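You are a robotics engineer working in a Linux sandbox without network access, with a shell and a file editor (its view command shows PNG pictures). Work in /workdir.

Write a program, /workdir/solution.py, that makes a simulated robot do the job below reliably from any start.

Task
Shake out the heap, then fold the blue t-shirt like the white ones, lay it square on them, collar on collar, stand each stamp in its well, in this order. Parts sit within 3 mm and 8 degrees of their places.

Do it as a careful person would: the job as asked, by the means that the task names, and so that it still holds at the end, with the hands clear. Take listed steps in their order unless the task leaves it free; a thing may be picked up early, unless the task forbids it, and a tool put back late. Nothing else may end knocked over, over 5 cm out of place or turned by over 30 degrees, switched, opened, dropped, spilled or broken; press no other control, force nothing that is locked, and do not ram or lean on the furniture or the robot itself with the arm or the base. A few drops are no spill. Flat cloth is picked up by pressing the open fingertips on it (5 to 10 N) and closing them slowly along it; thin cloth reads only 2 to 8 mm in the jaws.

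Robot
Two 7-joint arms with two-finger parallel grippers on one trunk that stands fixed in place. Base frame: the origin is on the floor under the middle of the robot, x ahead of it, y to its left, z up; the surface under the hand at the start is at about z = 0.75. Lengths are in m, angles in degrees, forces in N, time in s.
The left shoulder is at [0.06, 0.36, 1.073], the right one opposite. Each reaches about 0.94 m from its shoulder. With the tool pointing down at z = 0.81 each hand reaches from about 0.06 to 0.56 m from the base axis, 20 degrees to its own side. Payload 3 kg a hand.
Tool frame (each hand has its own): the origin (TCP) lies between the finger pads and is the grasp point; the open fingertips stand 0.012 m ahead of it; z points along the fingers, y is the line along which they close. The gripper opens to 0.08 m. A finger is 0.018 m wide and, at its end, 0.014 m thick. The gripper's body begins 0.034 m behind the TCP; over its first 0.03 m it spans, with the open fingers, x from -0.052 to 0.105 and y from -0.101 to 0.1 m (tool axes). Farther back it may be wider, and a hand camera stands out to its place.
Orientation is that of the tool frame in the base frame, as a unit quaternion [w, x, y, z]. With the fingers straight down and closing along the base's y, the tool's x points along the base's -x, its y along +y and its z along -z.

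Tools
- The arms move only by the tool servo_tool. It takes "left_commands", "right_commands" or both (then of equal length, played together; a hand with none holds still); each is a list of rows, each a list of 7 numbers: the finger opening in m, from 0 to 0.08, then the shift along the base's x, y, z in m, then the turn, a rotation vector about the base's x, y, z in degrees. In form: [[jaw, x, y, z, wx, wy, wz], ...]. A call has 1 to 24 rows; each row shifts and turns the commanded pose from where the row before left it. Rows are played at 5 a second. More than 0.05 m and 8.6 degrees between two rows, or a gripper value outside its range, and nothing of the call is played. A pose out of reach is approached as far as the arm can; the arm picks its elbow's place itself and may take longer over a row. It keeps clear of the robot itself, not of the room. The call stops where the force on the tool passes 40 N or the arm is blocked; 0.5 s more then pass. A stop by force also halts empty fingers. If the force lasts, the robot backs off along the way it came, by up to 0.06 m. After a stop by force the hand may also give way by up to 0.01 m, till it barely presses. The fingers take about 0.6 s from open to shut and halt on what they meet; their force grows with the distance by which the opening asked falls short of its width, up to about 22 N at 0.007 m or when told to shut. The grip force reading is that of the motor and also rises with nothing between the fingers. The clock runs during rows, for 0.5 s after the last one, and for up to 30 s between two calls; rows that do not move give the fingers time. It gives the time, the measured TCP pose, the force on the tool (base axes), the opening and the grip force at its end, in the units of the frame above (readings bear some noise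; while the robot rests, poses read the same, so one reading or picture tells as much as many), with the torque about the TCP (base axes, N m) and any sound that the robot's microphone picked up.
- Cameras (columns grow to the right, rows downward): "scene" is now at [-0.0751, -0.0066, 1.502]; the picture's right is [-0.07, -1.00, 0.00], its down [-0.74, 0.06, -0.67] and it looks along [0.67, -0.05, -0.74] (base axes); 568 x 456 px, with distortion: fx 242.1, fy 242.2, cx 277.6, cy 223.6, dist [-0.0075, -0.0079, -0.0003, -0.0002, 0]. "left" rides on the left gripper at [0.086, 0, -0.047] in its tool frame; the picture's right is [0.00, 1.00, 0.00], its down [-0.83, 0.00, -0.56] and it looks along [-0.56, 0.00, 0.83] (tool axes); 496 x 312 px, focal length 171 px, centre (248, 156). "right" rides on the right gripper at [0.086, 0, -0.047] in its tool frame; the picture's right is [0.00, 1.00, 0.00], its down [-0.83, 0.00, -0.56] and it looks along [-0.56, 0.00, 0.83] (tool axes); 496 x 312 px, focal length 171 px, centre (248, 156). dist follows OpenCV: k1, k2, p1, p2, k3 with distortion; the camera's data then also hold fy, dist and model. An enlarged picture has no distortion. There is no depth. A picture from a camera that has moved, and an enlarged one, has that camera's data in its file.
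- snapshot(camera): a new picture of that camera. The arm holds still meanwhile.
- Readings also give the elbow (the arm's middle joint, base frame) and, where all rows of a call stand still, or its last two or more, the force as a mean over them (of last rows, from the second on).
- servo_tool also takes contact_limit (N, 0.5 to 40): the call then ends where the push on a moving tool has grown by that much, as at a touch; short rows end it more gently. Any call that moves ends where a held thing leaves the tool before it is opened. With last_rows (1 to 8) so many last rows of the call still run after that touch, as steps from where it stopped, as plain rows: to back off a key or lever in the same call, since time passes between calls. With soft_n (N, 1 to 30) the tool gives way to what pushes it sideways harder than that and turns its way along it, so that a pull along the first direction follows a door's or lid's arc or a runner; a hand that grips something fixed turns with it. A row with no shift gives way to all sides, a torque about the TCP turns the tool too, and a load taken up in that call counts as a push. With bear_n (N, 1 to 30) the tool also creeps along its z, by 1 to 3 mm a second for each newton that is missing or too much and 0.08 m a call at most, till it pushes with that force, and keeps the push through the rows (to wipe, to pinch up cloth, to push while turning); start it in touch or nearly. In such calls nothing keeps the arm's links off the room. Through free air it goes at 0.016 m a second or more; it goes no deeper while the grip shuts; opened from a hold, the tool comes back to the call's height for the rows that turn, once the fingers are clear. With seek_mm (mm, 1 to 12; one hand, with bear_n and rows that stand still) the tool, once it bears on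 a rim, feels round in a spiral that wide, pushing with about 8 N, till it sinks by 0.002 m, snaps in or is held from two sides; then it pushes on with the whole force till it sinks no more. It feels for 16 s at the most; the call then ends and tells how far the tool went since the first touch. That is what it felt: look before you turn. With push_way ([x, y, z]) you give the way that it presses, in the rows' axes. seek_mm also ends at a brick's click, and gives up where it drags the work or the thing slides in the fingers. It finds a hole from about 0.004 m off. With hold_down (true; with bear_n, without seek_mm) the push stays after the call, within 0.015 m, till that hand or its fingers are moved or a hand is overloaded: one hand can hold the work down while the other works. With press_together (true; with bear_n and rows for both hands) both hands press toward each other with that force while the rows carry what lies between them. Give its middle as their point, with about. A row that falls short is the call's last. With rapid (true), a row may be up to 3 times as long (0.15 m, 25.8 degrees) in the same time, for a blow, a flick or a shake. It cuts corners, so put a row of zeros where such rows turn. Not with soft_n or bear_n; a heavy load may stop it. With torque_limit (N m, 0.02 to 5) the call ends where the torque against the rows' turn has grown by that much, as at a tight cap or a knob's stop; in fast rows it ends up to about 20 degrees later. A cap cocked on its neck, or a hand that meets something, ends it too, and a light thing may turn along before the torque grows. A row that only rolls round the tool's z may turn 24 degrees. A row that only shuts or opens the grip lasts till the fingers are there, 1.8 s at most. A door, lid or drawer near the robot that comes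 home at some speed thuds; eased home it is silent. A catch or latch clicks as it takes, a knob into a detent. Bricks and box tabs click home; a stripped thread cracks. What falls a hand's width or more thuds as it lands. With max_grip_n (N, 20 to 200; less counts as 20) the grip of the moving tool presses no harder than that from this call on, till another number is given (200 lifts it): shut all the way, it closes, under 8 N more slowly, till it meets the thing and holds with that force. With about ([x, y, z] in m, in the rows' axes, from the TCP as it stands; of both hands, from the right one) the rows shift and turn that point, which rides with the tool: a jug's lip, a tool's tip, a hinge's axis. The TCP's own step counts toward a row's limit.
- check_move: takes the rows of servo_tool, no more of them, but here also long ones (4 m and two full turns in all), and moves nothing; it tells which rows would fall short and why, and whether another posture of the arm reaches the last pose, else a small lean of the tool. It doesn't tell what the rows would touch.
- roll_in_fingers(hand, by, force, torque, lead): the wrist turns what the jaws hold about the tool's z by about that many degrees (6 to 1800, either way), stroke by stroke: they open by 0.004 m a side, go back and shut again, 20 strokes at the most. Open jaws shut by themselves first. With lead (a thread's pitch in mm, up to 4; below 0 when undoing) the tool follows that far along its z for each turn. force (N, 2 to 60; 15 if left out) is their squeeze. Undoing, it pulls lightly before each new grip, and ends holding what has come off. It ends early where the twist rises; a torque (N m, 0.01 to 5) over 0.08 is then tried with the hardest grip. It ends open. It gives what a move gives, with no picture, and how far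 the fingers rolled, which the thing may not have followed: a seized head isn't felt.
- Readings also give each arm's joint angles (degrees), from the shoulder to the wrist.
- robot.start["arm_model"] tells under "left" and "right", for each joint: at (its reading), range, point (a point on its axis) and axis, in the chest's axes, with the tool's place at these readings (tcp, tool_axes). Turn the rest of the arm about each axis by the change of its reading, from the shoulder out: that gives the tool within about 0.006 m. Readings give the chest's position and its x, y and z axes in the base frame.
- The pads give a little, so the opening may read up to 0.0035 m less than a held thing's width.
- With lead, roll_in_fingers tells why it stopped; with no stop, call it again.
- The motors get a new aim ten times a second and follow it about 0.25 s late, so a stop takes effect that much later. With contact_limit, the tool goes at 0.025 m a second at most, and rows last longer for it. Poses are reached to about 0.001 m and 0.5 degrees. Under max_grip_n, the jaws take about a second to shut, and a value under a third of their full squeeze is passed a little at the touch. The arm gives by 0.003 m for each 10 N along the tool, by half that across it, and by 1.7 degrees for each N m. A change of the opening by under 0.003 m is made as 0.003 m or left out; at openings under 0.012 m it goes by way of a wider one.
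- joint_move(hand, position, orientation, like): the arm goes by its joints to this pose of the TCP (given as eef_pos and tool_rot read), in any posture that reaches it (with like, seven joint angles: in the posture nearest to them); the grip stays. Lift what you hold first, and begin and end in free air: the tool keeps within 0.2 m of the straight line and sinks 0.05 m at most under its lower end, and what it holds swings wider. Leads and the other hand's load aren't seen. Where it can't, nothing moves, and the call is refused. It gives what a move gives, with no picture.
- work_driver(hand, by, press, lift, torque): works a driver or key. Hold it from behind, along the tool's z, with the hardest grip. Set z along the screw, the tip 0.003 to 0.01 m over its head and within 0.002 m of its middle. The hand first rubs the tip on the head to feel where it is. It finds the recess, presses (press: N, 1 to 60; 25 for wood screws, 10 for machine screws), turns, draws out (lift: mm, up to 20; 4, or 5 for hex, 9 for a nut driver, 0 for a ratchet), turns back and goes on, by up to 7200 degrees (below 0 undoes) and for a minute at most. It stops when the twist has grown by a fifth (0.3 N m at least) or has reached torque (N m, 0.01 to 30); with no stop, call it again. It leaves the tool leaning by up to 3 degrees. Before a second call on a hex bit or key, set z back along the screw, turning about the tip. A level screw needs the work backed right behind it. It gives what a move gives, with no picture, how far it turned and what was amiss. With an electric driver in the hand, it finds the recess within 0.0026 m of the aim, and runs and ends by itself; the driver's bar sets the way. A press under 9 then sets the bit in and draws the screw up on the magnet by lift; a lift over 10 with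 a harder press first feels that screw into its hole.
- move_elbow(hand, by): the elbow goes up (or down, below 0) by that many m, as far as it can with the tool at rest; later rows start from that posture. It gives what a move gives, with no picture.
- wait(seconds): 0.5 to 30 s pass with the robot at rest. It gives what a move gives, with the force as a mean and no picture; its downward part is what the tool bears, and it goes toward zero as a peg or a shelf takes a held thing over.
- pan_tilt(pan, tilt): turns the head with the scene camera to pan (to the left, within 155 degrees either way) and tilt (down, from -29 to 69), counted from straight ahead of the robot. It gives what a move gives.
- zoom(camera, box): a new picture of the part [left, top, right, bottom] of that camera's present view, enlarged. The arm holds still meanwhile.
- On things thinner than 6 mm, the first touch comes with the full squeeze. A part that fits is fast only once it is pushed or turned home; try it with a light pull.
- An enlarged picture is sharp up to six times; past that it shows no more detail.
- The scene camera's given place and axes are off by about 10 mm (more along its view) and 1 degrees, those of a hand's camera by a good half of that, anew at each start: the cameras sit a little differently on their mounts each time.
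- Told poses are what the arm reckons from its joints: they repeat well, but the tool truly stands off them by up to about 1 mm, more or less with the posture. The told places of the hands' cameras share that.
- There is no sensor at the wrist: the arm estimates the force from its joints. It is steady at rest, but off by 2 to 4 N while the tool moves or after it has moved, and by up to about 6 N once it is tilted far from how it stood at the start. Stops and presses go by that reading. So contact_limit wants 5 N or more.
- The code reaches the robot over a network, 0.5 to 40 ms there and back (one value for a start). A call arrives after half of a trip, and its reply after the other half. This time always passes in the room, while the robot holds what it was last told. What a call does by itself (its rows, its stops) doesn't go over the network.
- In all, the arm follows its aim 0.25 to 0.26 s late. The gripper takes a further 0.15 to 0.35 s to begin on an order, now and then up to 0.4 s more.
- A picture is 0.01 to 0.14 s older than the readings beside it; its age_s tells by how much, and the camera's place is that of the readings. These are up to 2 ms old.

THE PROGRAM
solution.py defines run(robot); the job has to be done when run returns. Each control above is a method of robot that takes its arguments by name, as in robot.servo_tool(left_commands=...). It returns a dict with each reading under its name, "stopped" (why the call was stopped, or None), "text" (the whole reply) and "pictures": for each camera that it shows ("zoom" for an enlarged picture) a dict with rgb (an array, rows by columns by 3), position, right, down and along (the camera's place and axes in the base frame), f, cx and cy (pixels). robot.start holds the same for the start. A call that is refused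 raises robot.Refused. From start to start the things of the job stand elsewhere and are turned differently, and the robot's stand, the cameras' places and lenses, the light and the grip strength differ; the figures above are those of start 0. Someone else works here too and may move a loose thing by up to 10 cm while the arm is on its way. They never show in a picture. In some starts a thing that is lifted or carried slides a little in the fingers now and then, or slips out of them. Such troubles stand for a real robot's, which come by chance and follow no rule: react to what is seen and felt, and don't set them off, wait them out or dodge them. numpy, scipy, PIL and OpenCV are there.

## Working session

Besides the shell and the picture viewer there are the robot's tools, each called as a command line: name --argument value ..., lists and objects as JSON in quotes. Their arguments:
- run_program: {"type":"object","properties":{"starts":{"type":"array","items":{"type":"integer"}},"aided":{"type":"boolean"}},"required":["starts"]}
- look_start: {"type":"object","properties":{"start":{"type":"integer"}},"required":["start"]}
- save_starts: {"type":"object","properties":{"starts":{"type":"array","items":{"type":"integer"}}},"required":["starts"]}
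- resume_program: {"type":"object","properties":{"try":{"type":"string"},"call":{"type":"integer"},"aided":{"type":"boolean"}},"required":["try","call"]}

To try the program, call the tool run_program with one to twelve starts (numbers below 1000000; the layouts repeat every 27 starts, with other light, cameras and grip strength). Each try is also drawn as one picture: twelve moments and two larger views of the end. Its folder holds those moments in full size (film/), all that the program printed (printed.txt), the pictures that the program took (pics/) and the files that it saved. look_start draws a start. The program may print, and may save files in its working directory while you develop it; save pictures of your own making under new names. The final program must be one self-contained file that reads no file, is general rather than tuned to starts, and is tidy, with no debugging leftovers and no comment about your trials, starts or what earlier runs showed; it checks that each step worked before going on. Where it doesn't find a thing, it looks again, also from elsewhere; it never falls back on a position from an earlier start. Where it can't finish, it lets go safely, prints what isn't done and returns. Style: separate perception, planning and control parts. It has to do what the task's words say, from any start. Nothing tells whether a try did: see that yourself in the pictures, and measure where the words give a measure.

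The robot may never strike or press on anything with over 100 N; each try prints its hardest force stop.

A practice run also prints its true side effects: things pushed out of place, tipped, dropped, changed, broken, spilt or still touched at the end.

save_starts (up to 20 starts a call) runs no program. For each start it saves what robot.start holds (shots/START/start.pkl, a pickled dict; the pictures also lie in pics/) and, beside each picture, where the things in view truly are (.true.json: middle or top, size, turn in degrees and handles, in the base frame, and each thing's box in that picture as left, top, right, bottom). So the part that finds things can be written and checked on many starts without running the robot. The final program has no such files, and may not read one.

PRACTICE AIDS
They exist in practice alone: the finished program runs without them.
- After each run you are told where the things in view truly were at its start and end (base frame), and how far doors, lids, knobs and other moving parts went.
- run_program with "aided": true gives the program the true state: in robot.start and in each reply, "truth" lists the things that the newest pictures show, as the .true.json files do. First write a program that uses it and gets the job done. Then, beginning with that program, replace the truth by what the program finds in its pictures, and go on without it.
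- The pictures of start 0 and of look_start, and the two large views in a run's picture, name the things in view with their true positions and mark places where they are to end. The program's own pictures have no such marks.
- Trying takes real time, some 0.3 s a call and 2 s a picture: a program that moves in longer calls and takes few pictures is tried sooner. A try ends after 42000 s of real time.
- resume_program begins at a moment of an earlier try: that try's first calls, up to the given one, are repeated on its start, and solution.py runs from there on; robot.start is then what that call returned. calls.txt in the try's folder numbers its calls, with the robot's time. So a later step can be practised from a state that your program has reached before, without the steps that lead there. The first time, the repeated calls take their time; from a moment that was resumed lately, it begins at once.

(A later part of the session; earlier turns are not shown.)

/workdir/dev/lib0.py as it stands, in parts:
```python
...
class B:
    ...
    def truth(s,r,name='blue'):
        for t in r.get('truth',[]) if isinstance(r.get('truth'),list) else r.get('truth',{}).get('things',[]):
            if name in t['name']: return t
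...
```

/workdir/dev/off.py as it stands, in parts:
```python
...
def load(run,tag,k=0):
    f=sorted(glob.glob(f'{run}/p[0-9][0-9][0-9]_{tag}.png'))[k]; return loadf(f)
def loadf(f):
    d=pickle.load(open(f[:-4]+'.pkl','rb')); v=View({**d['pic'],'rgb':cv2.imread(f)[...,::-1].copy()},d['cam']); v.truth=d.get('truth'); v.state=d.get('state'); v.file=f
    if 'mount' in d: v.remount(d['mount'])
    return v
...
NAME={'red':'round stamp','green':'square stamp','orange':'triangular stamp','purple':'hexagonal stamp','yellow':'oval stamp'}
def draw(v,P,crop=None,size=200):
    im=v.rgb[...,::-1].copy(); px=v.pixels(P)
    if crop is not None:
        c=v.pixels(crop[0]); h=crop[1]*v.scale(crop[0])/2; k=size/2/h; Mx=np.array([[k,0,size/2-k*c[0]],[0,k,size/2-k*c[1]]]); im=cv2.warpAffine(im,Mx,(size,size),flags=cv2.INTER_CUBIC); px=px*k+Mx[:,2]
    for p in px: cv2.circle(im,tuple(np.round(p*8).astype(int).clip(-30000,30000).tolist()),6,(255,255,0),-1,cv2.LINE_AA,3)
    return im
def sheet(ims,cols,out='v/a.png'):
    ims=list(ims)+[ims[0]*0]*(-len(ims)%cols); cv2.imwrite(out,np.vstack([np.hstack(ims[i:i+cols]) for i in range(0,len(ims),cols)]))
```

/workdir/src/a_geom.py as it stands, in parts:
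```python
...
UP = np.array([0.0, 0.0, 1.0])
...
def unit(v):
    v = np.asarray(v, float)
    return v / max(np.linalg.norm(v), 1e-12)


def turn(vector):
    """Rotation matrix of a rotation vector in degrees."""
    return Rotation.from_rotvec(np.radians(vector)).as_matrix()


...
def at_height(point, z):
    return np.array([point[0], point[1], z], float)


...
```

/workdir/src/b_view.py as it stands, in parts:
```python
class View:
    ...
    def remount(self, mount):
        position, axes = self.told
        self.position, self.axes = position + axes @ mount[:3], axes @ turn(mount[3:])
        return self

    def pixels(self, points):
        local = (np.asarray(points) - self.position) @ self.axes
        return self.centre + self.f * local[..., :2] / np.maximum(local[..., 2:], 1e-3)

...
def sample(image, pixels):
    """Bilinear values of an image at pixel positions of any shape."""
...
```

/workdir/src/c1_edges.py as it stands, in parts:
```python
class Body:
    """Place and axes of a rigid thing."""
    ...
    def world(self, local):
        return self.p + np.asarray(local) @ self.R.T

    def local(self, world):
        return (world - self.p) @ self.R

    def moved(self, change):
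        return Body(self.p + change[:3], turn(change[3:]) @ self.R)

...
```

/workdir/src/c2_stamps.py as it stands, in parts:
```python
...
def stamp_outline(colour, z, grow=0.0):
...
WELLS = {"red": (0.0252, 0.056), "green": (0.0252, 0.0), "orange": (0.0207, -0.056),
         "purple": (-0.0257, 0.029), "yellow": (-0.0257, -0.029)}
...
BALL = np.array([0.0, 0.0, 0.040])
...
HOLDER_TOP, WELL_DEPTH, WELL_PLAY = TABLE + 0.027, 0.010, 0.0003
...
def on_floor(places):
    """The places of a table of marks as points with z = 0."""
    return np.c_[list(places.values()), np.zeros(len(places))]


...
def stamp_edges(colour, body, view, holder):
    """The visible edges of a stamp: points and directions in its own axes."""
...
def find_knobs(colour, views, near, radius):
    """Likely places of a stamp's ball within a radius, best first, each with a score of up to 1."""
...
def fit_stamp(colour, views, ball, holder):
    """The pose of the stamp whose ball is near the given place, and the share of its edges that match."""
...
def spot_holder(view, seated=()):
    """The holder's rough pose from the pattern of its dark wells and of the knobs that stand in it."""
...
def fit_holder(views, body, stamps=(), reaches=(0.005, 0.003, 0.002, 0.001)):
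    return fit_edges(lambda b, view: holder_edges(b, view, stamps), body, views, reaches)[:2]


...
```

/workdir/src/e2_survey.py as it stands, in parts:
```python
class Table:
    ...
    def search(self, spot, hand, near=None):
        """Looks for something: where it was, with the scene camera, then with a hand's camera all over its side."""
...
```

```bash
cd /workdir; cut -c1-190 runs/009_start16/log.txt | head -120; for s in 0 4 9 10 14 16 17 21 24 25 5 7; do echo "$s: $(tail -1 runs/009_start$s/log.txt | cut -c1-150) $(wc -l < runs/009_start$s/log.txt)"; done
```

```text
13/53 mount right 4 [-0.0009  0.0068  0.0032  0.3312  0.1307  0.0387] [ 0.6793 -0.4575  0.7794] [ 1.2 -0.5 28.3] 0.54
24/96 mount left 5 [ 0.0023 -0.0024 -0.0009  0.0212  0.0707  0.0238] [0.6589 0.3905 0.7806] [  -0.3   -8.  -179.7] 0.08
27/104 edge 0.4660000000000003 board 0.17851784011802224
34/130   inspect red [0.5381 0.184  0.7631] 2 0.81 p19 true err [ 0.9 -0.3  4.5] tilt 0
38/147   inspect green [0.6096 0.2717 0.763 ] 2 0.79 p21 true err [-0.2 -0.7  4.5] tilt 0
41/161   inspect orange [0.5064 0.3009 0.7533] 13 0.52 p23 true err [4.  0.6 3.2] tilt 0
45/177   inspect orange [0.503  0.303  0.7501] 11 0.54 p25 true err [ 4.7 -0.1  0.2] tilt 0
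49/193   inspect orange [0.5063 0.3057 0.7542] 3 0.65 p27 true err [ 5.6 -0.9  4.7] tilt 0
54/211   inspect purple [0.5603 0.3671 0.7634] 2 0.82 p29 true err [ 0.  -0.6  4.9] tilt 0
58/226   inspect yellow [0.6488 0.1626 0.7689] 94 0.74 p31 true err [-0.4  0.5  5.3] tilt 96
62/247   take red grasp [90.  1.  2.] put [76. -0. -0.] [0.806 0.439 0.79 ]
65/255     over 0.81 [-1.   1.1  0.3]
65/271     carried l [0.806, 0.439, 0.81] w=0.0188 F=[-1.3, -1.2, 0.1] q=[-14, 56, 12, 72, -13, 53, -105] | r [0.42, -0.58, 1.08] w=0.08 F=[0.6, 0.9, 0.4] q=[-8, -30, -23, 148, -15, 51, -170
77/299   inspect red [0.8068 0.4384 0.7544] 1 0.85 p35 true err [-0.7 -0.6  3.9] tilt 0
79/310    check: left hand would fall short: row 10, 11 (row 10: joint 2, 5 at its end (1 is at the shoulder); short by 0.055 m and 0.0 degrees; no clear posture reaches the last pose from h
79/310   take yellow grasp [-31. -16.   0.] put [183.  60.  -0.] [0.55  0.439 0.793]
82/319     over 0.88 [ 1.3 -0.5 -1.9]
82/349     carried l [0.55, 0.44, 0.813] w=0.0184 F=[-4.4, -0.2, -1.8] q=[2, 52, -11, 83, 2, 105, -8] | r [0.419, -0.58, 1.08] w=0.08 F=[0.1, 0.4, -0.3] q=[-8, -30, -23, 148, -15, 51, -170]
82/358    !! [] stopped in row 4 (left hand): the force on the tool changed by as much as was asked; the commanded pose now li [array([-0.   ,  0.001,  0.001])] left joints allow a turn abou
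97/384   inspect yellow [0.5542 0.4407 0.7524] 3 0.74 p39 true err [0.5 1.2 1.9] tilt 0
97/384 CLEARED
101/398   holder [0.6593 0.3915 0.7802] [  -0.6   -7.4 -179.7] 0.94
105/414   inspect red [0.8067 0.4391 0.7533] 2 0.88 p43 true err [0.6 0.  2.8] tilt 0
105/414   local red [-0.1729 -0.1053 -0.0219]
105/420   take red grasp [135.   2.   1.] put [134.  -3.   4.] [0.634 0.339 0.824]
108/425     over 0.84 [-1.1  0.4  0.8]
108/442     carried l [0.634, 0.339, 0.844] w=0.0189 F=[0.0, 2.0, 0.0] q=[-3, 25, 4, 122, 6, 34, -50] | r [0.42, -0.579, 1.08] w=0.08 F=[1.1, -0.9, -0.6] q=[-7, -30, -23, 148, -15, 51, -170]
113/443     in hand 0.82 [-0.13  0.17 -0.99] [ 0.4 -1.2 -0.9]
113/444     holder 0.9 [-1.08  0.33  0.07] [ 0.1 -0.1 -0.1]
113/444      settle [ -0.81  -0.54 -17.7 ] [ 1.24  0.41 -1.43]
113/449      settle [ 0.29  0.16 -0.5 ] [-0.07  0.29  0.19]
113/453      settle [-0.21 -0.34  0.2 ] [ 0.06 -0.27  0.1 ]
113/456      settle [-0.31 -0.24 -0.1 ] [ 0.22 -0.22  0.1 ]
116/460     in hand 0.83 [-0.04 -0.15  0.54] [-0.1 -0.  -1. ]
116/461     holder 0.87 [-1.06  0.66  0.04] [ 0.1  0.2 -0.2]
116/461      settle [0.17 0.4  0.55] [-0.11  0.6  -1.01]
116/465      settle [ 0.27  0.5  -0.25] [ 0.08  0.16 -0.49]
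116/469      settle [ 0.27  0.6  -0.15] [-0.53 -0.05 -0.01]
116/473      settle [ 0.37 -0.4  -0.05] [0.15 0.04 0.49]
116/489     depth 9.3 [ 0.8 -0.4  0. ]
127/505   holder [0.6592 0.3916 0.7805] [  0.5   7.5 179.8] 0.93
130/515   inspect red [0.6329 0.3346 0.7742] 7 0.76 p52 true err [0.1 0.7 4.5] tilt 5
130/515   local red [ 0.0011  0.0003 -0.0113]
133/528   holder [0.6591 0.3914 0.7804] [  0.5   7.4 179.8] 0.97
136/539   inspect green [0.6092 0.272  0.7634] 2 0.79 p56 true err [0.9 0.3 4.9] tilt 0
136/539   local green [ 0.0245  0.1176 -0.0271]
136/543   take green grasp [135.   1.   2.] put [132.  -3.   3.] [0.634 0.395 0.819]
139/549     over 0.82 [-1.5  0.6  0.7]
139/564     carried l [0.633, 0.395, 0.84] w=0.0192 F=[0.2, -0.3, 1.5] q=[-4, 25, 0, 121, 8, 35, -59] | r [0.419, -0.58, 1.08] w=0.08 F=[0.2, -0.3, -0.6] q=[-7, -30, -23, 148, -15, 51, -170]
143/565     in hand 0.8 [ 0.76  0.13 -0.57] [-0.  -0.6  0.1]
143/566     holder 0.91 [-0.71  0.96 -0.54] [ 0.  -0.1 -0.1]
143/566      settle [-3.200e-01 -1.000e-02 -1.798e+01] [ 0.32  0.65 -0.39]
143/571      settle [-0.12 -0.01 -0.28] [-0.   -0.06  0.15]
144/572     in hand 0.83 [ 0.32 -0.53  0.09] [0.2 0.  0. ]
144/572     holder 0.88 [-0.74  0.71 -0.29] [-0.1 -0.1 -0.2]
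144/572      settle [ 0.32 -0.13  0.04] [ 0.04 -0.26  0.13]
144/576      settle [ 0.32 -0.13  0.04] [ 0.04 -0.26  0.13]
144/580      settle [-0.28  0.17 -0.16] [0.07 0.36 0.1 ]
144/584      settle [-0.08  0.07 -0.06] [ 0.19 -0.2  -0.03]
144/595     depth 9.6 [-0.2  0.7  0.2]
154/611   holder [0.6589 0.3915 0.7802] [ -0.    7.3 179.8] 0.87
157/623   inspect green [0.6335 0.3904 0.7692] 7 0.73 p65 true err [0.9 0.2 3.5] tilt 5
157/623   local green [ 0.0002  0.0003 -0.011 ]
160/636   holder [0.659  0.3915 0.7802] [  -0.3   -7.2 -179.9] 0.93
163/646   inspect orange [0.5071 0.3055 0.7539] 2 0.64 p69 true err [ 6.  -0.2  4.4] tilt 0
163/646   local orange [ 0.1312  0.1396 -0.0336]
163/651   take orange grasp [135.   1.   2.] put [137.  -3.   3.] [0.638 0.45  0.815]
166/655     over 0.77 [-3.2  2.2  3.6]
166/673     carried l [0.638, 0.451, 0.835] w=0.0192 F=[-0.3, 0.2, -0.4] q=[-3, 28, -6, 118, 13, 36, -62] | r [0.42, -0.579, 1.08] w=0.08 F=[-1.5, -0.7, 0.1] q=[-7, -30, -23, 148, -15, 51, -
170/674     in hand 0.72 [ 2.71  0.7  -2.76] [ 0.5 -0.6 -0.9]
170/675     holder 0.85 [-0.71  0.79 -0.23] [-0.2  0.1 -0.2]
170/675      settle [  1.03  -1.89 -20.15] [ 0.84 -0.1  -1.13]
170/680      settle [ 0.43 -0.29 -0.95] [-0.26  0.26 -0.05]
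170/684      settle [-0.27  0.21  0.75] [ 0.23 -0.06 -0.  ]
170/688      settle [-0.27  0.11  0.65] [ 0.23 -0.06 -0.  ]
174/693     in hand 0.75 [ 0.11 -0.06 -0.44] [0.4 0.1 0.2]
174/694     holder 0.75 [-0.66  0.86  0.26] [-0.   0.4 -0.2]
174/694      settle [-0.36 -0.59 -0.52] [ 0.06 -0.1   0.17]
174/698      settle [ 0.34 -0.39  0.58] [ 0.06 -0.1   0.17]
174/702      settle [-0.16  0.61 -0.32] [-0.02  0.29 -0.2 ]
174/705      settle [-0.06 -0.69 -0.02] [ 0.02 -0.22 -0.18]
174/716    !! [] stopped in row 5 (left hand): the force on the tool changed by as much as was asked; the commanded pose now li [array([0.   , 0.002, 0.01 ])] left joints allow a turn about 
174/716     depth -0.1 [ 0.   0.4 -0.5]
180/723     in hand 0.67 [-0.07  0.48 -0.54] [-0.6 -0.9 -0.8]
180/723     holder 0.79 [-0.43  0.81 -0.46] [-0.3  0.1 -0.3]
180/723      settle [ 1.57  1.37 -1.07] [-0.1   1.   -0.51]
180/727      settle [-0.43 -0.43  0.33] [ 0.02  0.08 -0.59]
180/731      settle [-0.53 -0.33  0.23] [ 0.02  0.1  -0.07]
180/734      settle [0.37 0.77 0.23] [ 0.   -0.25  0.4 ]
180/744    !! [] stopped in row 4 (left hand): the force on the tool changed by as much as was asked; the commanded pose now li [array([-0.  , -0.  ,  0.01])] left joints allow a turn about 
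180/744     depth -1.7 [0.3 1.2 1. ]
187/749     in hand 0.71 [-0.13 -0.58  0.63] [0.4 0.6 0.6]
187/750     holder 0.78 [-0.45  0.49 -0.62] [-0.1  0.1 -0.2]
187/750      settle [-0.82 -0.57 -0.17] [-0.45 -0.71  0.56]
187/754      settle [-0.32  0.83  0.03] [-0.09 -0.13  0.03]
187/757      settle [ 0.38 -0.87  0.03] [0.38 0.42 0.05]
187/761      settle [-0.22  0.63  0.23] [-0.09 -0.13  0.18]
187/770    !! [] stopped in row 5 (left hand): the force on the tool changed by as much as was asked; the commanded pose now li [array([0.   , 0.002, 0.008])] left joints allow a turn about 
187/770     depth 0.5 [-0.7 -0.2  0.8]
193/775     in hand 0.72 [-0.12  0.15  0.26] [0.9 0.2 0.5]
193/775     holder 0.77 [-0.68  1.04 -0.04] [ 0.   0.5 -0.2]
193/775      settle [0.46 0.13 0.74] [0.57 0.06 0.03]
193/779      settle [ 0.66 -1.17  0.04] [ 0.12 -0.13  0.03]
193/781      settle [-0.64  0.33 -0.06] [ 0.12 -0.13  0.03]
193/784      settle [0.36 0.53 0.14] [-0.03  0.42  0.13]
193/792    !! [] stopped in row 4 (left hand): the force on the tool changed by as much as was asked; the commanded pose now li [array([-0.   ,  0.   ,  0.009])] left joints allow a turn abo
193/792     depth -0.0 [-0.5 -0.6 -0.2]
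199/797     in hand 0.71 [-0.26 -0.05 -0.08] [ 0.  -0.1  0.1]
199/798     holder 0.76 [-0.58  0.74 -0.08] [ 0.2  0.5 -0.2]
199/798      settle [-1.79  0.03  0.78] [0.28 0.08 0.16]
199/801      settle [-0.49  0.43 -0.52] [-0.19 -0.47  0.18]
199/805      settle [-0.19  0.43 -0.22] [-0.17 -0.11  0.12]
199/808      settle [ 0.01 -0.57  0.18] [ 0.34 -0.08 -0.35]
199/818     depth 9.5 [-0.9  0.4  1. ]
210/831   holder [0.6589 0.3914 0.7804] [ -0.2   7.4 179.8] 0.84
213/842   inspect orange [0.633  0.4411 0.7551] 13 0.52 p86 true err [ 2.2 -1.9 -6.1] tilt 5
217/854   inspect orange [0.6373 0.4445 0.7631] 10 0.64 p88 true err [5.4 0.6 2.2] tilt 5
217/854   local orange [ 0.0009  0.0016 -0.0129]
217/858   take orange grasp [90. -9.  5.] put [89. -5. -0.] [0.638 0.45  0.815]
220/862     over 0.62 [-0.9  0.8  1.4]
0: 842/2904 END {'orange', 'green', 'yellow', 'purple', 'red'} 488
4: 885/3265 END {'purple', 'green', 'yellow', 'orange'} 362
9: 508/1754 END {'green', 'yellow', 'red', 'purple'} 145
10: 513/1895 END {'purple', 'green', 'orange', 'yellow'} 269
14: 645/2223 END {'yellow', 'red', 'purple', 'green'} 424
16: 355/1336 END {'orange', 'yellow', 'red', 'purple', 'green'} 238
17: 875/3231 END {'red', 'green'} 548
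21: 528/1993 END {'yellow', 'purple', 'orange', 'green', 'red'} 400
24: 527/2075 END {'orange', 'purple', 'red', 'yellow', 'green'} 402
25: 630/2076 END {'yellow', 'purple', 'orange', 'green'} 248
5: 910/3045 END {'yellow', 'orange', 'purple', 'green'} 317
7: 702/2299 END {'green', 'orange'} 196
```

```bash
cd /workdir && cat > dev/ins.py <<'E'
import re,sys,glob
for d in sorted(glob.glob(f'runs/{sys.argv[1]}_start*')):
    out=[];
    for l in open(d+'/log.txt'):
        if ' take ' in l: out.append(' |'+l.split('take ')[1].split()[0][:3]+':')
        elif ' depth ' in l: out.append(l.split('depth ')[1].split()[0].split('.')[0])
        elif 'TROUBLE' in l: out.append('T('+l.split('TROUBLE')[1].strip()[-14:]+')')
        elif 'CLEARED' in l: out.append('##')
    print(d[9:],' '.join(out))
E
python dev/ins.py 009; grep -h mount runs/009_start*/log.txt | cut -c1-150
```

```text
start0  |red: T( was not found)  |pur: ## T( was not found) T( was not found) T( was not found)  |red:  |red: 1 0 -0 2 8  |gre: 0 0 1 0 2 2  |gre: 2 3 9  |ora: 2 0 0 0 0 2  |ora: 0 0 0 0 1 0  |ora: 5 3 4 7  |ora: 3 4 3 3 9  |pur: 2 0 8  |yel: 2 2 1 2 8
start10  |pur:  |red: ##  |red:  |red: 10  |red:  |red: 8  |red:  |red:  |red:  |gre: 0 1 0 -0 8  |ora: 1 1 2 -0 8  |pur: 8  |yel: 4 9
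start14  |red:  |ora: ##  |red: 3 3 3 10  |red:  |red:  |gre: 9  |ora: -0 -0 -1 -0 -1 -1  |ora: 3 4 9  |ora:  |ora: 5 8  |ora: -0 -1 -0 -2 0 -1  |ora: -0 -1 0 -1 -0 -1  |ora:  |pur: 8  |yel: T(ollow its path)  |yel:  |yel:  |yel: 9  |yel:
start16  |red:  |yel: ##  |red: 9  |gre: 9  |ora: -0 -1 0 -0 9  |ora: 1 0 1 0 9  |pur: 8  |yel: 4 9  |yel: 9
start17  |yel: T(ollow its path)  |yel:  |yel:  |gre: ##  |red: 2 -2 9  |red:  |red:  |red: 9  |red:  |gre:  |gre: 2 8  |ora: -1 -0 -0 -1 1 -1  |ora: 1 0 2 3 2 3  |ora: 3 2 2 1 1 -0  |ora: -1 -1 -0 -1 -1 -0  |ora: T(ollow its path)  |ora: 4 5 6 7  |ora: 2 1 1 1 1 0  |pur:  |pur:  |pur:  |pur:  |pur:  |pur:  |pur:  |yel:  |yel:  |yel:  |yel:  |yel:  |yel:  |yel:
start21  |ora:  |red:  |pur: ##  |red: 8  |gre: 8  |ora: -0 -0 -0 -0 1 -1  |ora: -1 0 -0 -0 1 -0  |ora: 0 0 1 -0 1 -0  |ora: 0 1 0 -0 8  |ora:  |pur: 9  |yel: 3 2 2 2 2 0  |yel: 9
start24  |red:  |yel: ##  |red: 8  |gre:  |gre: 9  |ora: -0 -0 -0 -1 -0 -1  |ora: -0 -0 -0 -0 -0 -0  |ora: -0 -0 -0 -0 -0 -0  |ora: -0 -0 -0 -0 -0 -0  |ora: -0 -0 -0 -0 8  |pur: 3 8  |yel: 8
start25  |red: T( was not found) ## T( was not found) T( was not found) T( was not found) T( was not found) T( was not found) T( was not found)  |red: 3 9  |gre: 1 -2 0 -1 1 2  |gre: 8  |ora:  |ora: 1 0 1 -0 8  |pur: 8  |yel:  |yel: 8
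start4  |ora: ## T( was not found) T( was not found) T( was not found) T( was not found) T( was not found) T( was not found) T( was not found)  |gre: T(ollow its path)  |gre: 8  |ora:  |ora: -0 -0 -0 -0 0 2  |ora: 0 1 2 1 9  |pur: T(ollow its path)  |pur:  |pur: 3 2 -1 1 9  |yel:  |yel:  |yel: 5 3  |yel: 7  |yel: 6 6
start5 T( stand a stamp) T( stand a stamp) T( stand a stamp) T( stand a stamp) T( stand a stamp) T( stand a stamp) ## T( stand a stamp) T( stand a stamp) T( stand a stamp) T( stand a stamp) T( stand a stamp) T( stand a stamp) T( stand a stamp)  |gre: 9  |gre: T(ollow its path)  |gre:  |gre: T(ollow its path)  |ora: 1 1 -1 -0 8 T( stand a stamp) T( was not found)  |pur: 8  |yel: 2 4 1 8
start7  |red: T(ollow its path)  |red: T( was not found)  |red: T( was not found)  |pur:  |pur:  |pur: T(ollow its path) ## T( was not found) T( was not found) T( was not found) T( was not found) T( was not found) T( was not found) T( was not found)  |gre: 9  |ora:  |ora: -0 0 -0 -1 8  |pur:  |pur:  |pur:  |pur:  |pur:  |pur:  |pur:  |yel:  |yel: T(ollow its path)  |yel:  |yel:  |yel:  |yel:  |yel:
start9  |pur:  |gre:  |red: ##  |red: 3 9  |gre: 8  |ora: T(ollow its path) T( was not found) T( was not found) T( was not found) T( was not found) T( was not found) T( was not found)  |pur: 8  |yel: 9
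13/48 mount right 5 [ 1.600e-03  1.400e-03 -4.000e-04  8.889e-01 -7.695e-01  1.224e-01] [ 0.5882 -0.4938  0.793 ] [ 0.7 -1.1  7.3] 0.55
25/89 mount left 5 [ 0.0051 -0.0008 -0.0012 -0.152   0.394  -0.024 ] [0.6439 0.1247 0.7723] [-0.4  0.  -0.2] 0.18
13/50 mount right 5 [-0.0011 -0.0043 -0.0019  0.0916  0.1344 -0.075 ] [ 0.627  -0.4346  0.7756] [ 1.3 -0.9  9.7] 0.48
25/93 mount left 5 [ 0.0009  0.0007 -0.0014  0.3009  0.0772  0.341 ] [0.698  0.2258 0.7762] [-0.1 -0.2 -0.1] 0.17
14/51 mount right 5 [0.0017 0.005  0.0006 0.2193 0.1223 0.5716] [ 0.7151 -0.523   0.7941] [ 1.1 -0.8 29.3] 0.62
27/95 mount left 5 [ 4.700e-03  1.000e-04 -1.400e-03  3.414e-01 -7.099e-01  2.718e-01] [0.7451 0.1259 0.7762] [-0.1 -0.2 -0. ] 0.22
13/53 mount right 4 [-0.0009  0.0068  0.0032  0.3312  0.1307  0.0387] [ 0.6793 -0.4575  0.7794] [ 1.2 -0.5 28.3] 0.54
24/96 mount left 5 [ 0.0023 -0.0024 -0.0009  0.0212  0.0707  0.0238] [0.6589 0.3905 0.7806] [  -0.3   -8.  -179.7] 0.08
12/43 mount right 5 [ 0.0028 -0.0041 -0.0017  0.6641  0.1004 -0.6826] [ 0.5307 -0.5088  0.7804] [ 1.1 -0.7 21.4] 0.47
24/81 mount left 5 [-0.004  -0.0025  0.0007 -0.2331  0.1103 -0.1014] [0.5969 0.1271 0.7677] [ 0.1 -0.2  0. ] 0.13
11/43 mount right 5 [ 3.300e-03 -6.000e-04  7.000e-04 -3.115e-01 -8.830e-02 -7.023e-01] [ 0.4722 -0.6115  0.7902] [ 0.9 -0.7 18.7] 0.62
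23/82 mount left 5 [ 0.0008 -0.001  -0.0029 -0.2972 -0.1705 -0.3871] [0.5458 0.1274 0.7822] [-0.  -0.2  0.1] 0.18
12/50 mount right 4 [-0.0019  0.0026  0.0016 -0.3114 -0.0434 -0.1406] [ 0.5961 -0.6201  0.7915] [ 1.3 -0.4 28.9] 0.57
25/94 mount left 5 [ 0.0015  0.0052  0.0015 -0.1261  0.0402  0.0472] [0.6456 0.0749 0.7771] [-0.1 -0.1  0. ] 0.21
12/47 mount right 4 [-0.0024  0.004   0.0024  0.3199  0.5996  0.0146] [ 0.4978 -0.5916  0.7844] [ 1.9 -0.8 -8.2] 0.4
25/86 mount left 5 [-0.0055  0.0069  0.0024  0.2284 -0.4364  0.5343] [0.5462 0.0768 0.7841] [-0.3  0.2 -0. ] 0.23
12/48 mount right 5 [ 0.0051  0.0021  0.0012 -0.0181 -0.3233 -0.2112] [ 0.5807 -0.4211  0.795 ] [ 0.8 -0.7 10. ] 0.56
24/92 mount left 4 [ 0.0037 -0.0072 -0.0023 -0.4543 -0.3488  0.297 ] [0.6442 0.2758 0.7646] [-0.2  0.2  0.1] 0.16
22/86 mount right 4 [-0.0008  0.0066  0.0033  0.3303  0.1791  0.7235] [ 0.6301 -0.412   0.7946] [  1.5  -1.6 -24.9] 0.65
34/122 mount left 5 [ 6.000e-04 -7.000e-04  4.000e-04 -7.260e-02  7.817e-01 -1.973e-01] [0.6955 0.2259 0.7715] [ 0.4 -0.   0.3] 0.25
11/49 mount right 5 [ 2.100e-03 -1.000e-04  2.400e-03  3.088e-01  3.403e-01 -3.590e-01] [ 0.5718 -0.5879  0.798 ] [ 1.1 -0.2 33. ] 0.61
24/96 mount left 5 [-0.0008  0.0018 -0.005  -0.4783  0.0623  0.0191] [0.6472 0.1273 0.7871] [ 0.1 -0.3  0.3] 0.41
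12/51 mount right 4 [ 8.000e-04 -5.000e-04  1.000e-04 -3.456e-01 -6.490e-01 -2.902e-01] [ 0.6138 -0.5323  0.7833] [ 1.3 -0.7 21.6] 0.51
25/99 mount left 5 [ 0.0023 -0.0042 -0.0027 -0.1102  0.1106  0.0081] [0.6948 0.076  0.7716] [ 0.2 -0.2 -0.2] 0.13
```

```bash
cd /workdir && cat dev/off.py && ls runs/009_start24 | head -40 | tr '\n' ' ' && python -c "
import pickle
d=pickle.load(open('runs/009_start24/p030_inspect_stamp.pkl','rb'))
for k,v in d['truth'].items(): print(k,v)
print(d['pic'])
" ; du -sh runs/009_start24; df -h . | tail -1
```

```text
import pickle,glob,sys,os,re
os.chdir('/workdir')
for f in sorted(glob.glob('src/[a-d]*.py')): exec(compile(open(f).read(),f,'exec'))
RUNS=[f'runs/005_start{i}' for i in (14,9,2,15,16,21,0,17,22,7,10,23)]
def load(run,tag,k=0):
    f=sorted(glob.glob(f'{run}/p[0-9][0-9][0-9]_{tag}.png'))[k]; return loadf(f)
def loadf(f):
    d=pickle.load(open(f[:-4]+'.pkl','rb')); v=View({**d['pic'],'rgb':cv2.imread(f)[...,::-1].copy()},d['cam']); v.truth=d.get('truth'); v.state=d.get('state'); v.file=f
    if 'mount' in d: v.remount(d['mount'])
    return v
np.set_printoptions(precision=4,suppress=True,linewidth=200)
NAME={'red':'round stamp','green':'square stamp','orange':'triangular stamp','purple':'hexagonal stamp','yellow':'oval stamp'}
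def draw(v,P,crop=None,size=200):
    im=v.rgb[...,::-1].copy(); px=v.pixels(P)
    if crop is not None:
        c=v.pixels(crop[0]); h=crop[1]*v.scale(crop[0])/2; k=size/2/h; Mx=np.array([[k,0,size/2-k*c[0]],[0,k,size/2-k*c[1]]]); im=cv2.warpAffine(im,Mx,(size,size),flags=cv2.INTER_CUBIC); px=px*k+Mx[:,2]
    for p in px: cv2.circle(im,tuple(np.round(p*8).astype(int).clip(-30000,30000).tolist()),6,(255,255,0),-1,cv2.LINE_AA,3)
    return im
def sheet(ims,cols,out='v/a.png'):
    ims=list(ims)+[ims[0]*0]*(-len(ims)%cols); cv2.imwrite(out,np.vstack([np.hstack(ims[i:i+cols]) for i in range(0,len(ims),cols)]))
calls.txt film film.png log.txt p001_search.pkl p001_search.png p002_measure_mount.pkl p002_measure_mount.png p003_measure_mount.pkl p003_measure_mount.png p004_measure_mount.pkl p004_measure_mount.png p005_measure_mount.pkl p005_measure_mount.png p006_measure_mount.pkl p006_measure_mount.png p007_search.pkl p007_search.png p008_measure_mount.pkl p008_measure_mount.png p009_measure_mount.pkl p009_measure_mount.png p010_measure_mount.pkl p010_measure_mount.png p011_measure_mount.pkl p011_measure_mount.png p012_measure_mount.pkl p012_measure_mount.png p013_survey.pkl p013_survey.png p014_clear_the_way.pkl p014_clear_the_way.png p015_clear_the_way.pkl p015_clear_the_way.png p016_inspect_stamp.pkl p016_inspect_stamp.png p017_inspect_stamp.pkl p017_inspect_stamp.png p018_inspect_stamp.pkl p018_inspect_stamp.png 82M	runs/009_start24
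/dev/vda        252G  3.3G   78G   5% /Traceback (most recent call last):
  File "<string>", line 3, in <module>
    d=pickle.load(open('runs/009_start24/p030_inspect_stamp.pkl','rb'))
                  ~~~~^^^^^^^^^^^^^^^^^^^^^^^^^^^^^^^^^^^^^^^^^^^^^^^^
FileNotFoundError: [Errno 2] No such file or directory: 'runs/009_start24/p030_inspect_stamp.pkl'
```

```bash
cd /workdir && python -c "
import pickle
d=pickle.load(open('runs/009_start24/p018_inspect_stamp.pkl','rb'))
for k,v in d['truth'].items(): print(k,str(v)[:400])
print(d['pic'])
"; ls runs/009_start24/*.png | sed 's/.*\///; s/.png//' | awk -F_ '{printf "%s%s ", substr($1,2), substr($2,1,3)}' | cut -c1-1500
```

```text
blue t-shirt {'name': 'blue t-shirt', 'centre': [0.597, -0.27, 0.782], 'corners': [[0.706, -0.29, 0.755], [0.524, -0.173, 0.754], [0.493, -0.268, 0.761], [0.647, -0.384, 0.762]], 'top_z': 0.858, 'own_corners': [[0.512, -0.285, 0.752], [0.588, -0.265, 0.751], [0.645, -0.368, 0.751], [0.54, -0.196, 0.751]], 'lies_open': 0.2, 'neck': [0.686, -0.297, 0.752]}
stamp holder {'name': 'stamp holder', 'centre': [0.646, 0.076, 0.768], 'size': [0.172, 0.108, 0.018], 'yaw': -90.0, 'tilt': 0, 'foot_top_z': [0.759, 0.777]}
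round stamp {'name': 'round stamp', 'centre': [0.403, -0.02, 0.779], 'size': [0.036, 0.036, 0.051], 'yaw': -20.0, 'tilt': 19, 'foot_top_z': [0.748, 0.811]}
square stamp {'name': 'square stamp', 'centre': [0.406, 0.224, 0.763], 'size': [0.031, 0.031, 0.051], 'yaw': -159.0, 'tilt': 102, 'foot_top_z': [0.743, 0.784]}
triangular stamp {'name': 'triangular stamp', 'centre': [0.403, 0.06, 0.779], 'size': [0.041, 0.036, 0.051], 'yaw': 103.0, 'tilt': 20, 'foot_top_z': [0.748, 0.811]}
hexagonal stamp {'name': 'hexagonal stamp', 'centre': [0.496, 0.075, 0.784], 'size': [0.039, 0.034, 0.051], 'yaw': 40.0, 'tilt': 0, 'foot_top_z': [0.759, 0.81]}
oval stamp {'name': 'oval stamp', 'centre': [0.46, -0.06, 0.762], 'size': [0.044, 0.026, 0.051], 'yaw': 118.0, 'tilt': 96, 'foot_top_z': [0.745, 0.779]}
folded white t-shirt {'name': 'folded white t-shirt', 'centre': [0.596, -0.62, 0.781], 'size': [0.189, 0.229, 0.021], 'yaw': -61.0, 'tilt': 0, 'foot_top_z': [0.771, 0.792]}
stamp board {'name': 'stamp board', 'centre': [0.576, 0.076, 0.754], 'size': [0.19, 0.31, 0.009], 'yaw': -90.0, 'tilt': 0, 'foot_top_z': [0.75, 0.759]}
{'position': array([0.4927, 0.2164, 0.965 ]), 'right': array([ 1.    , -0.0015,  0.0027]), 'down': array([-0.0023, -0.9252,  0.3794]), 'along': array([ 0.002 , -0.3794, -0.9252]), 'f': 375.1, 'cx': 416.1, 'cy': 283.4, 'age_s': 0.039}
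ilm 001sea 002mea 003mea 004mea 005mea 006mea 007sea 008mea 009mea 010mea 011mea 012mea 013sur 014cle 015cle 016ins 017ins 018ins 019ins 020ins 021ins 022ins 023ins 024ins 025ins 026sta 027tak 028ins 029ins 030sta 031tak 032ins 033ins 034fin 035fin 036ins 037ins 038tak 039in 040ins 041in 042ins 043fin 044fin 045ins 046ins 047fin 048fin 049ins 050ins 051sta 052tak 053fin 054fin 055ins 056ins 057tak 058in 059ins 060in 061ins 062fin 063fin 064ins 065ins 066fin 067fin 068ins 069ins 070tak 071in 072ins 073in 074ins 075in 076ins 077in 078ins 079in 080ins 081in 082ins 083in 084ins 085fin 086fin 087ins 088ins 089tak 090in 091ins 092in 093ins 094in 095ins 096in 097ins 098in 099ins 100in 101ins 102in 103ins 104fin 105fin 106ins 107ins 108tak 109in 110ins 111in 112ins 113in 114ins 115in 116ins 117in 118ins 119in 120ins 121in 122ins 123fin 124fin 125ins 126ins 127tak 128in 129ins 130in 131ins 132in 133ins 134in 135ins 136in 137ins 138in 139ins 140in 141ins 142fin 143fin 144ins 145ins 146tak 147in 148ins 149in 150ins 151in 152ins 153in 154ins 155in 156ins 157in 158ins 159fin 160fin 161ins 162ins 163fin 164fin 165ins 166ins 167tak 168in 169ins 170in 171ins 172in 173ins 174fin 175fin 176ins 177ins 178fin 179fin 180ins 181ins 182tak 183in 184ins 185in 186ins 187fin 188fin 189ins 190ins 
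```

```bash
cd /workdir && cat > dev/g1.py <<'E'
exec(open('dev/off.py').read())
# true mounts: holder fixed at truth
out={}
acc=0;n=0
for s in (0,4,9,10,14,17,21,24,25,5,7):
    run=f'runs/009_start{s}'
    vs=[v for v in (loadf(f) for f in sorted(glob.glob(run+'/p*_measure_mount.png'))) if v.camera=='left']
    t=vs[0].truth['stamp holder']; H=Body([t['centre'][0],t['centre'][1],0.777],np.eye(3))
    sight=[]
    for v in vs:
        r=spot_holder(v)
        if r is None: continue
        h,sh=fit_holder([v],r); sight.append((v,v.pixels(h.world(on_floor(WELLS)))))
    def miss(x): 
        P=H.moved(np.r_[x[6:8],0,0,0,x[8]]).world(on_floor(WELLS))
        return np.concatenate([(v.remount(x[:6]).pixels(P)-px).ravel() for v,px in sight])
    x=least_squares(miss,np.zeros(9),x_scale=[.005]*3+[.5]*3+[.005,.005,.5]).x
    print(s,x[:3]*1000,x[3:6],x[6:8]*1000,x[8].round(2),np.sqrt(np.mean(miss(x)**2)).round(2))
    out[s]=x
    Hm=H.moved(np.r_[x[6:8],0,0,0,x[8]])
    X,Y=np.meshgrid(np.arange(-.06,.06,.0001),np.arange(-.09,.09,.0001),indexing='ij')
    for v,_ in sight:
        h,sh=fit_holder([v],Hm)
        acc=acc+sample(v.rgb.astype(np.float32),v.pixels(h.world(np.stack([X,Y,0*X],-1)))); n+=1
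pickle.dump(out,open('dev/mounts009.pkl','wb'))
np.save('dev/holder_avg.npy',acc/n)
im=(acc/n)[...,::-1].astype(np.uint8).copy()
for c,p in WELLS.items():
    o=stamp_outline(c,0,WELL_PLAY)[:,:2]+p
    cv2.polylines(im,[np.round(np.c_[(o[:,1]+.09)/.0001,(o[:,0]+.06)/.0001]).astype(np.int32)],True,(255,255,0),1)
cv2.imwrite('v/a.png',cv2.resize(im,None,fx=.7,fy=.7,interpolation=cv2.INTER_AREA))
E
python dev/g1.py
```

```text
0 [ 4.9669  0.9342 -5.6068] [-0.1693  0.4184 -0.0235] [-2.1636 -1.3093] -0.15 0.2
4 [  5.4476   2.7747 -15.5344] [ 0.4986 -0.5059  0.8211] [-0.9951 -1.603 ] -0.3 1.43
9 [ 2.3657 -2.2536 -7.7282] [-0.121   0.1058  0.0023] [-1.1779  0.0614] -0.16 0.14
10 [ 0.8189  1.0927 -2.046 ] [0.3172 0.0844 0.3476] [ 2.0378 -0.2246] -0.13 0.18
14 [ 4.7365  0.5224 -2.0874] [ 0.3631 -0.7165  0.2781] [-0.8634 -0.1234] -0.02 0.23
17 [-4.0706  0.9624 -7.9414] [-0.2333  0.1186 -0.1045] [0.8805 1.1481] 0.01 0.14
21 [ 0.7657 -3.0417  1.9326] [-0.307  -0.1735 -0.3872] [-0.2137  1.414 ] 0.14 0.19
24 [1.5208 5.1927 1.5847] [-0.1186  0.0453  0.0505] [-0.4224 -1.1594] 0.02 0.23
25 [-5.6134  4.2623  8.9948] [ 0.2353 -0.4177  0.547 ] [0.1859 0.7237] -0.02 0.25
5 [ 0.6479  1.3788 -4.6789] [-0.0789  0.7793 -0.2051] [-0.5476 -0.0586] 0.27 0.27
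7 [-0.7371 -1.9617  4.3037] [-0.4673  0.0477  0.0176] [1.234  1.3115] 0.29 0.44
```

View /workdir/v/a.png

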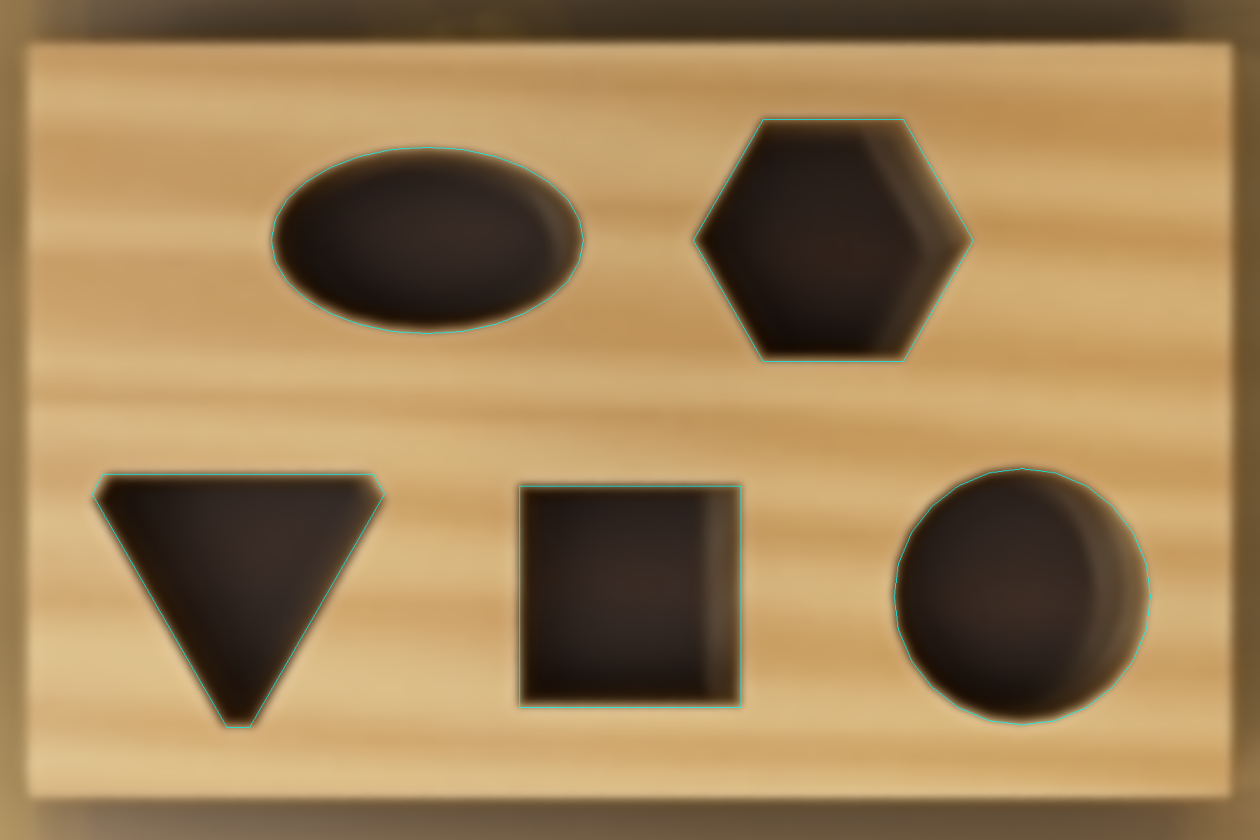

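```bash
cd /workdir && cat > dev/g2.py <<'E'
exec(open('dev/off.py').read())
M=pickle.load(open('dev/mounts009.pkl','rb'))
ims=[]
for s in (0,10,17,21,25,7):
    run=f'runs/009_start{s}'
    l=[l for l in open(run+'/log.txt') if 'inspect orange' in l][0]; k=int(re.search(r' p(\d+) ',l).group(1))
    vs=[loadf(glob.glob(f'{run}/p{i:03d}_*.png')[0]).remount(M[s][:6]) for i in (k-1,k)]
    t=vs[0].truth['triangular stamp']; c=np.array(t['centre']); H=Body(at_height(vs[0].truth['stamp holder']['centre'],.777),np.eye(3))
    ball=find_knobs('orange',vs,c,0.05)[0][0]
    b,sh=fit_stamp('orange',vs,ball,H)
    print(s,t['yaw'],t['tilt'],sh.round(2),round(b.tilt),'ball in truth frame',((ball-c-np.r_[M[s][6:8],0])@turn(t['yaw']*UP)*1000).round(1),'foot',((b.p-c-np.r_[M[s][6:8],0])@turn(t['yaw']*UP)*1000).round(1))
    for v in vs: ims.append(draw(v,b.world(stamp_edges('orange',b,v,H)[0]),(b.world(BALL/2),0.07),300))
sheet(ims,4)
E
python dev/g2.py
```

```text
0 -115.0 0 0.5 11 ball in truth frame [-2.  -2.5  8.5] foot [  2.5  -7.3 -28.6]
10 -115.0 0 0.69 3 ball in truth frame [ 0.3 -6.3 10. ] foot [ -0.2  -3.8 -26.2]
17 -135.0 0 0.72 3 ball in truth frame [ 1.1 -5.4  8.5] foot [ -0.2  -3.5 -27.6]
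21 8.0 0 0.72 2 ball in truth frame [-1.1 -5.7 14.5] foot [  1.8  -5.9 -23.8]
25 -121.0 0 0.7 2 ball in truth frame [ 1.5 -5.6  7. ] foot [  0.4  -3.2 -27. ]
7 62.0 0 0.63 3 ball in truth frame [-0.2 -2.2 11.5] foot [  0.8  -5.8 -26.6]
```

View /workdir/v/a.png

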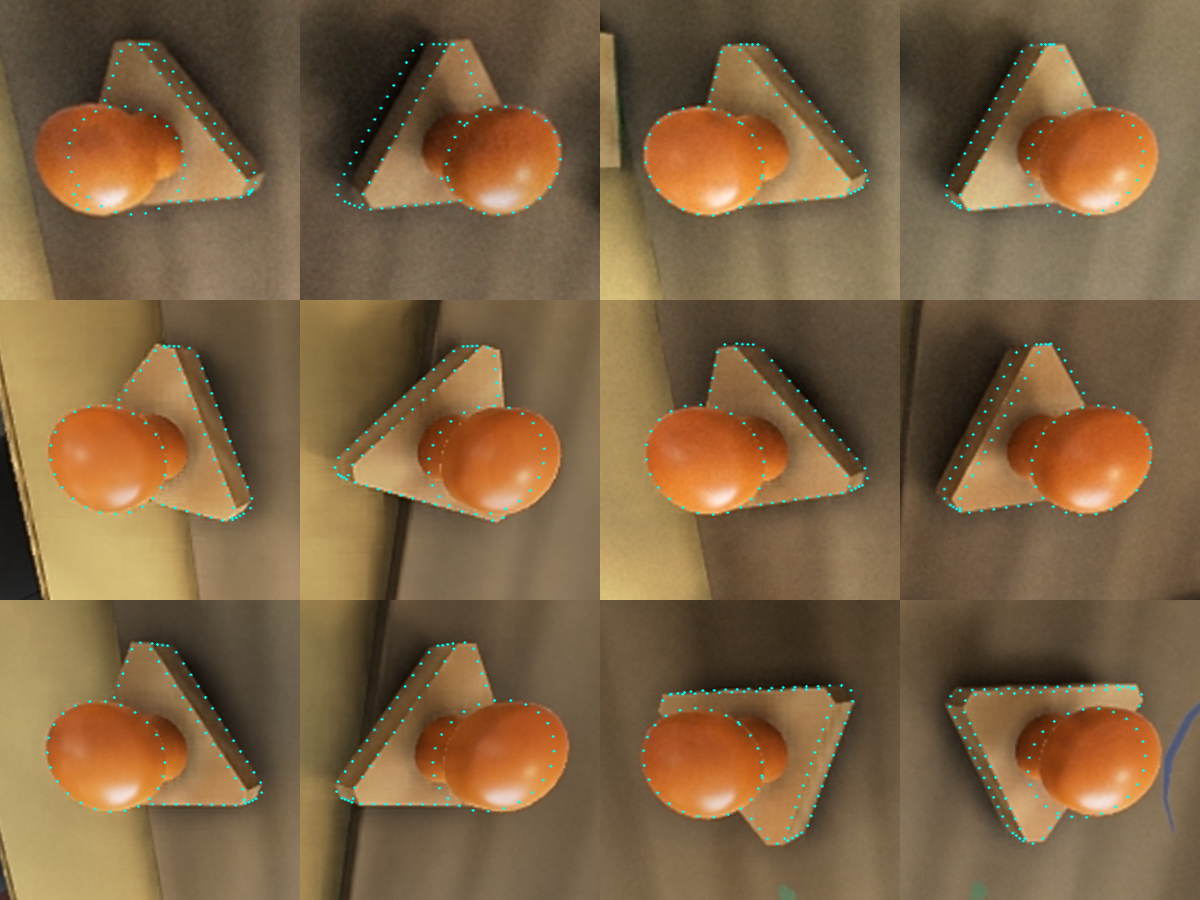

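```bash
cd /workdir
cat > dev/g3.py <<'E'
exec(open('dev/off.py').read())
M=pickle.load(open('dev/mounts009.pkl','rb'))
ims=[]
for s,col in ((24,'green'),(17,'purple'),(9,'red'),(14,'orange'),(17,'yellow'),(0,'purple')):
    run=f'runs/009_start{s}'
    l=[l for l in open(run+'/log.txt') if 'inspect '+col in l][0]; k=int(re.search(r' p(\d+) ',l).group(1))
    vs=[loadf(glob.glob(f'{run}/p{i:03d}_*.png')[0]).remount(M[s][:6]) for i in (k-1,k)]
    t=vs[0].truth[NAME[col]]; c=np.array(t['centre']); H=Body(at_height(vs[0].truth['stamp holder']['centre'],.777),np.eye(3))
    b,sh=max([fit_stamp(col,vs,ball,H) for ball,_ in find_knobs(col,vs,c,0.05)],key=lambda r:r[1])
    print(s,t['yaw'],t['tilt'],sh.round(2),round(b.tilt),((b.world([0,0,.0255])-c-np.r_[M[s][6:8],0])*1000).round(1))
    v=max(vs,key=lambda v:-abs(unit(b.local(v.position))[2]))
    ims.append(draw(v,b.world(stamp_edges(col,b,v,H)[0]),(b.world(BALL*.62),0.07),400))
sheet(ims,3)
E
python dev/g3.py
```

```text
24 -159.0 102 0.68 101 [ 0.4 -1.3  1.5]
17 -154.0 104 0.66 106 [ 0.8 -2.1  0.5]
9 3.0 106 0.32 93 [-0.3  2.2 -1.7]
14 10.0 96 0.6 100 [-0.8 -0.7 -4.4]
17 134.0 96 0.76 93 [0.4 0.5 0.1]
0 -147.0 104 0.71 101 [0.3 0.2 0.6]
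```

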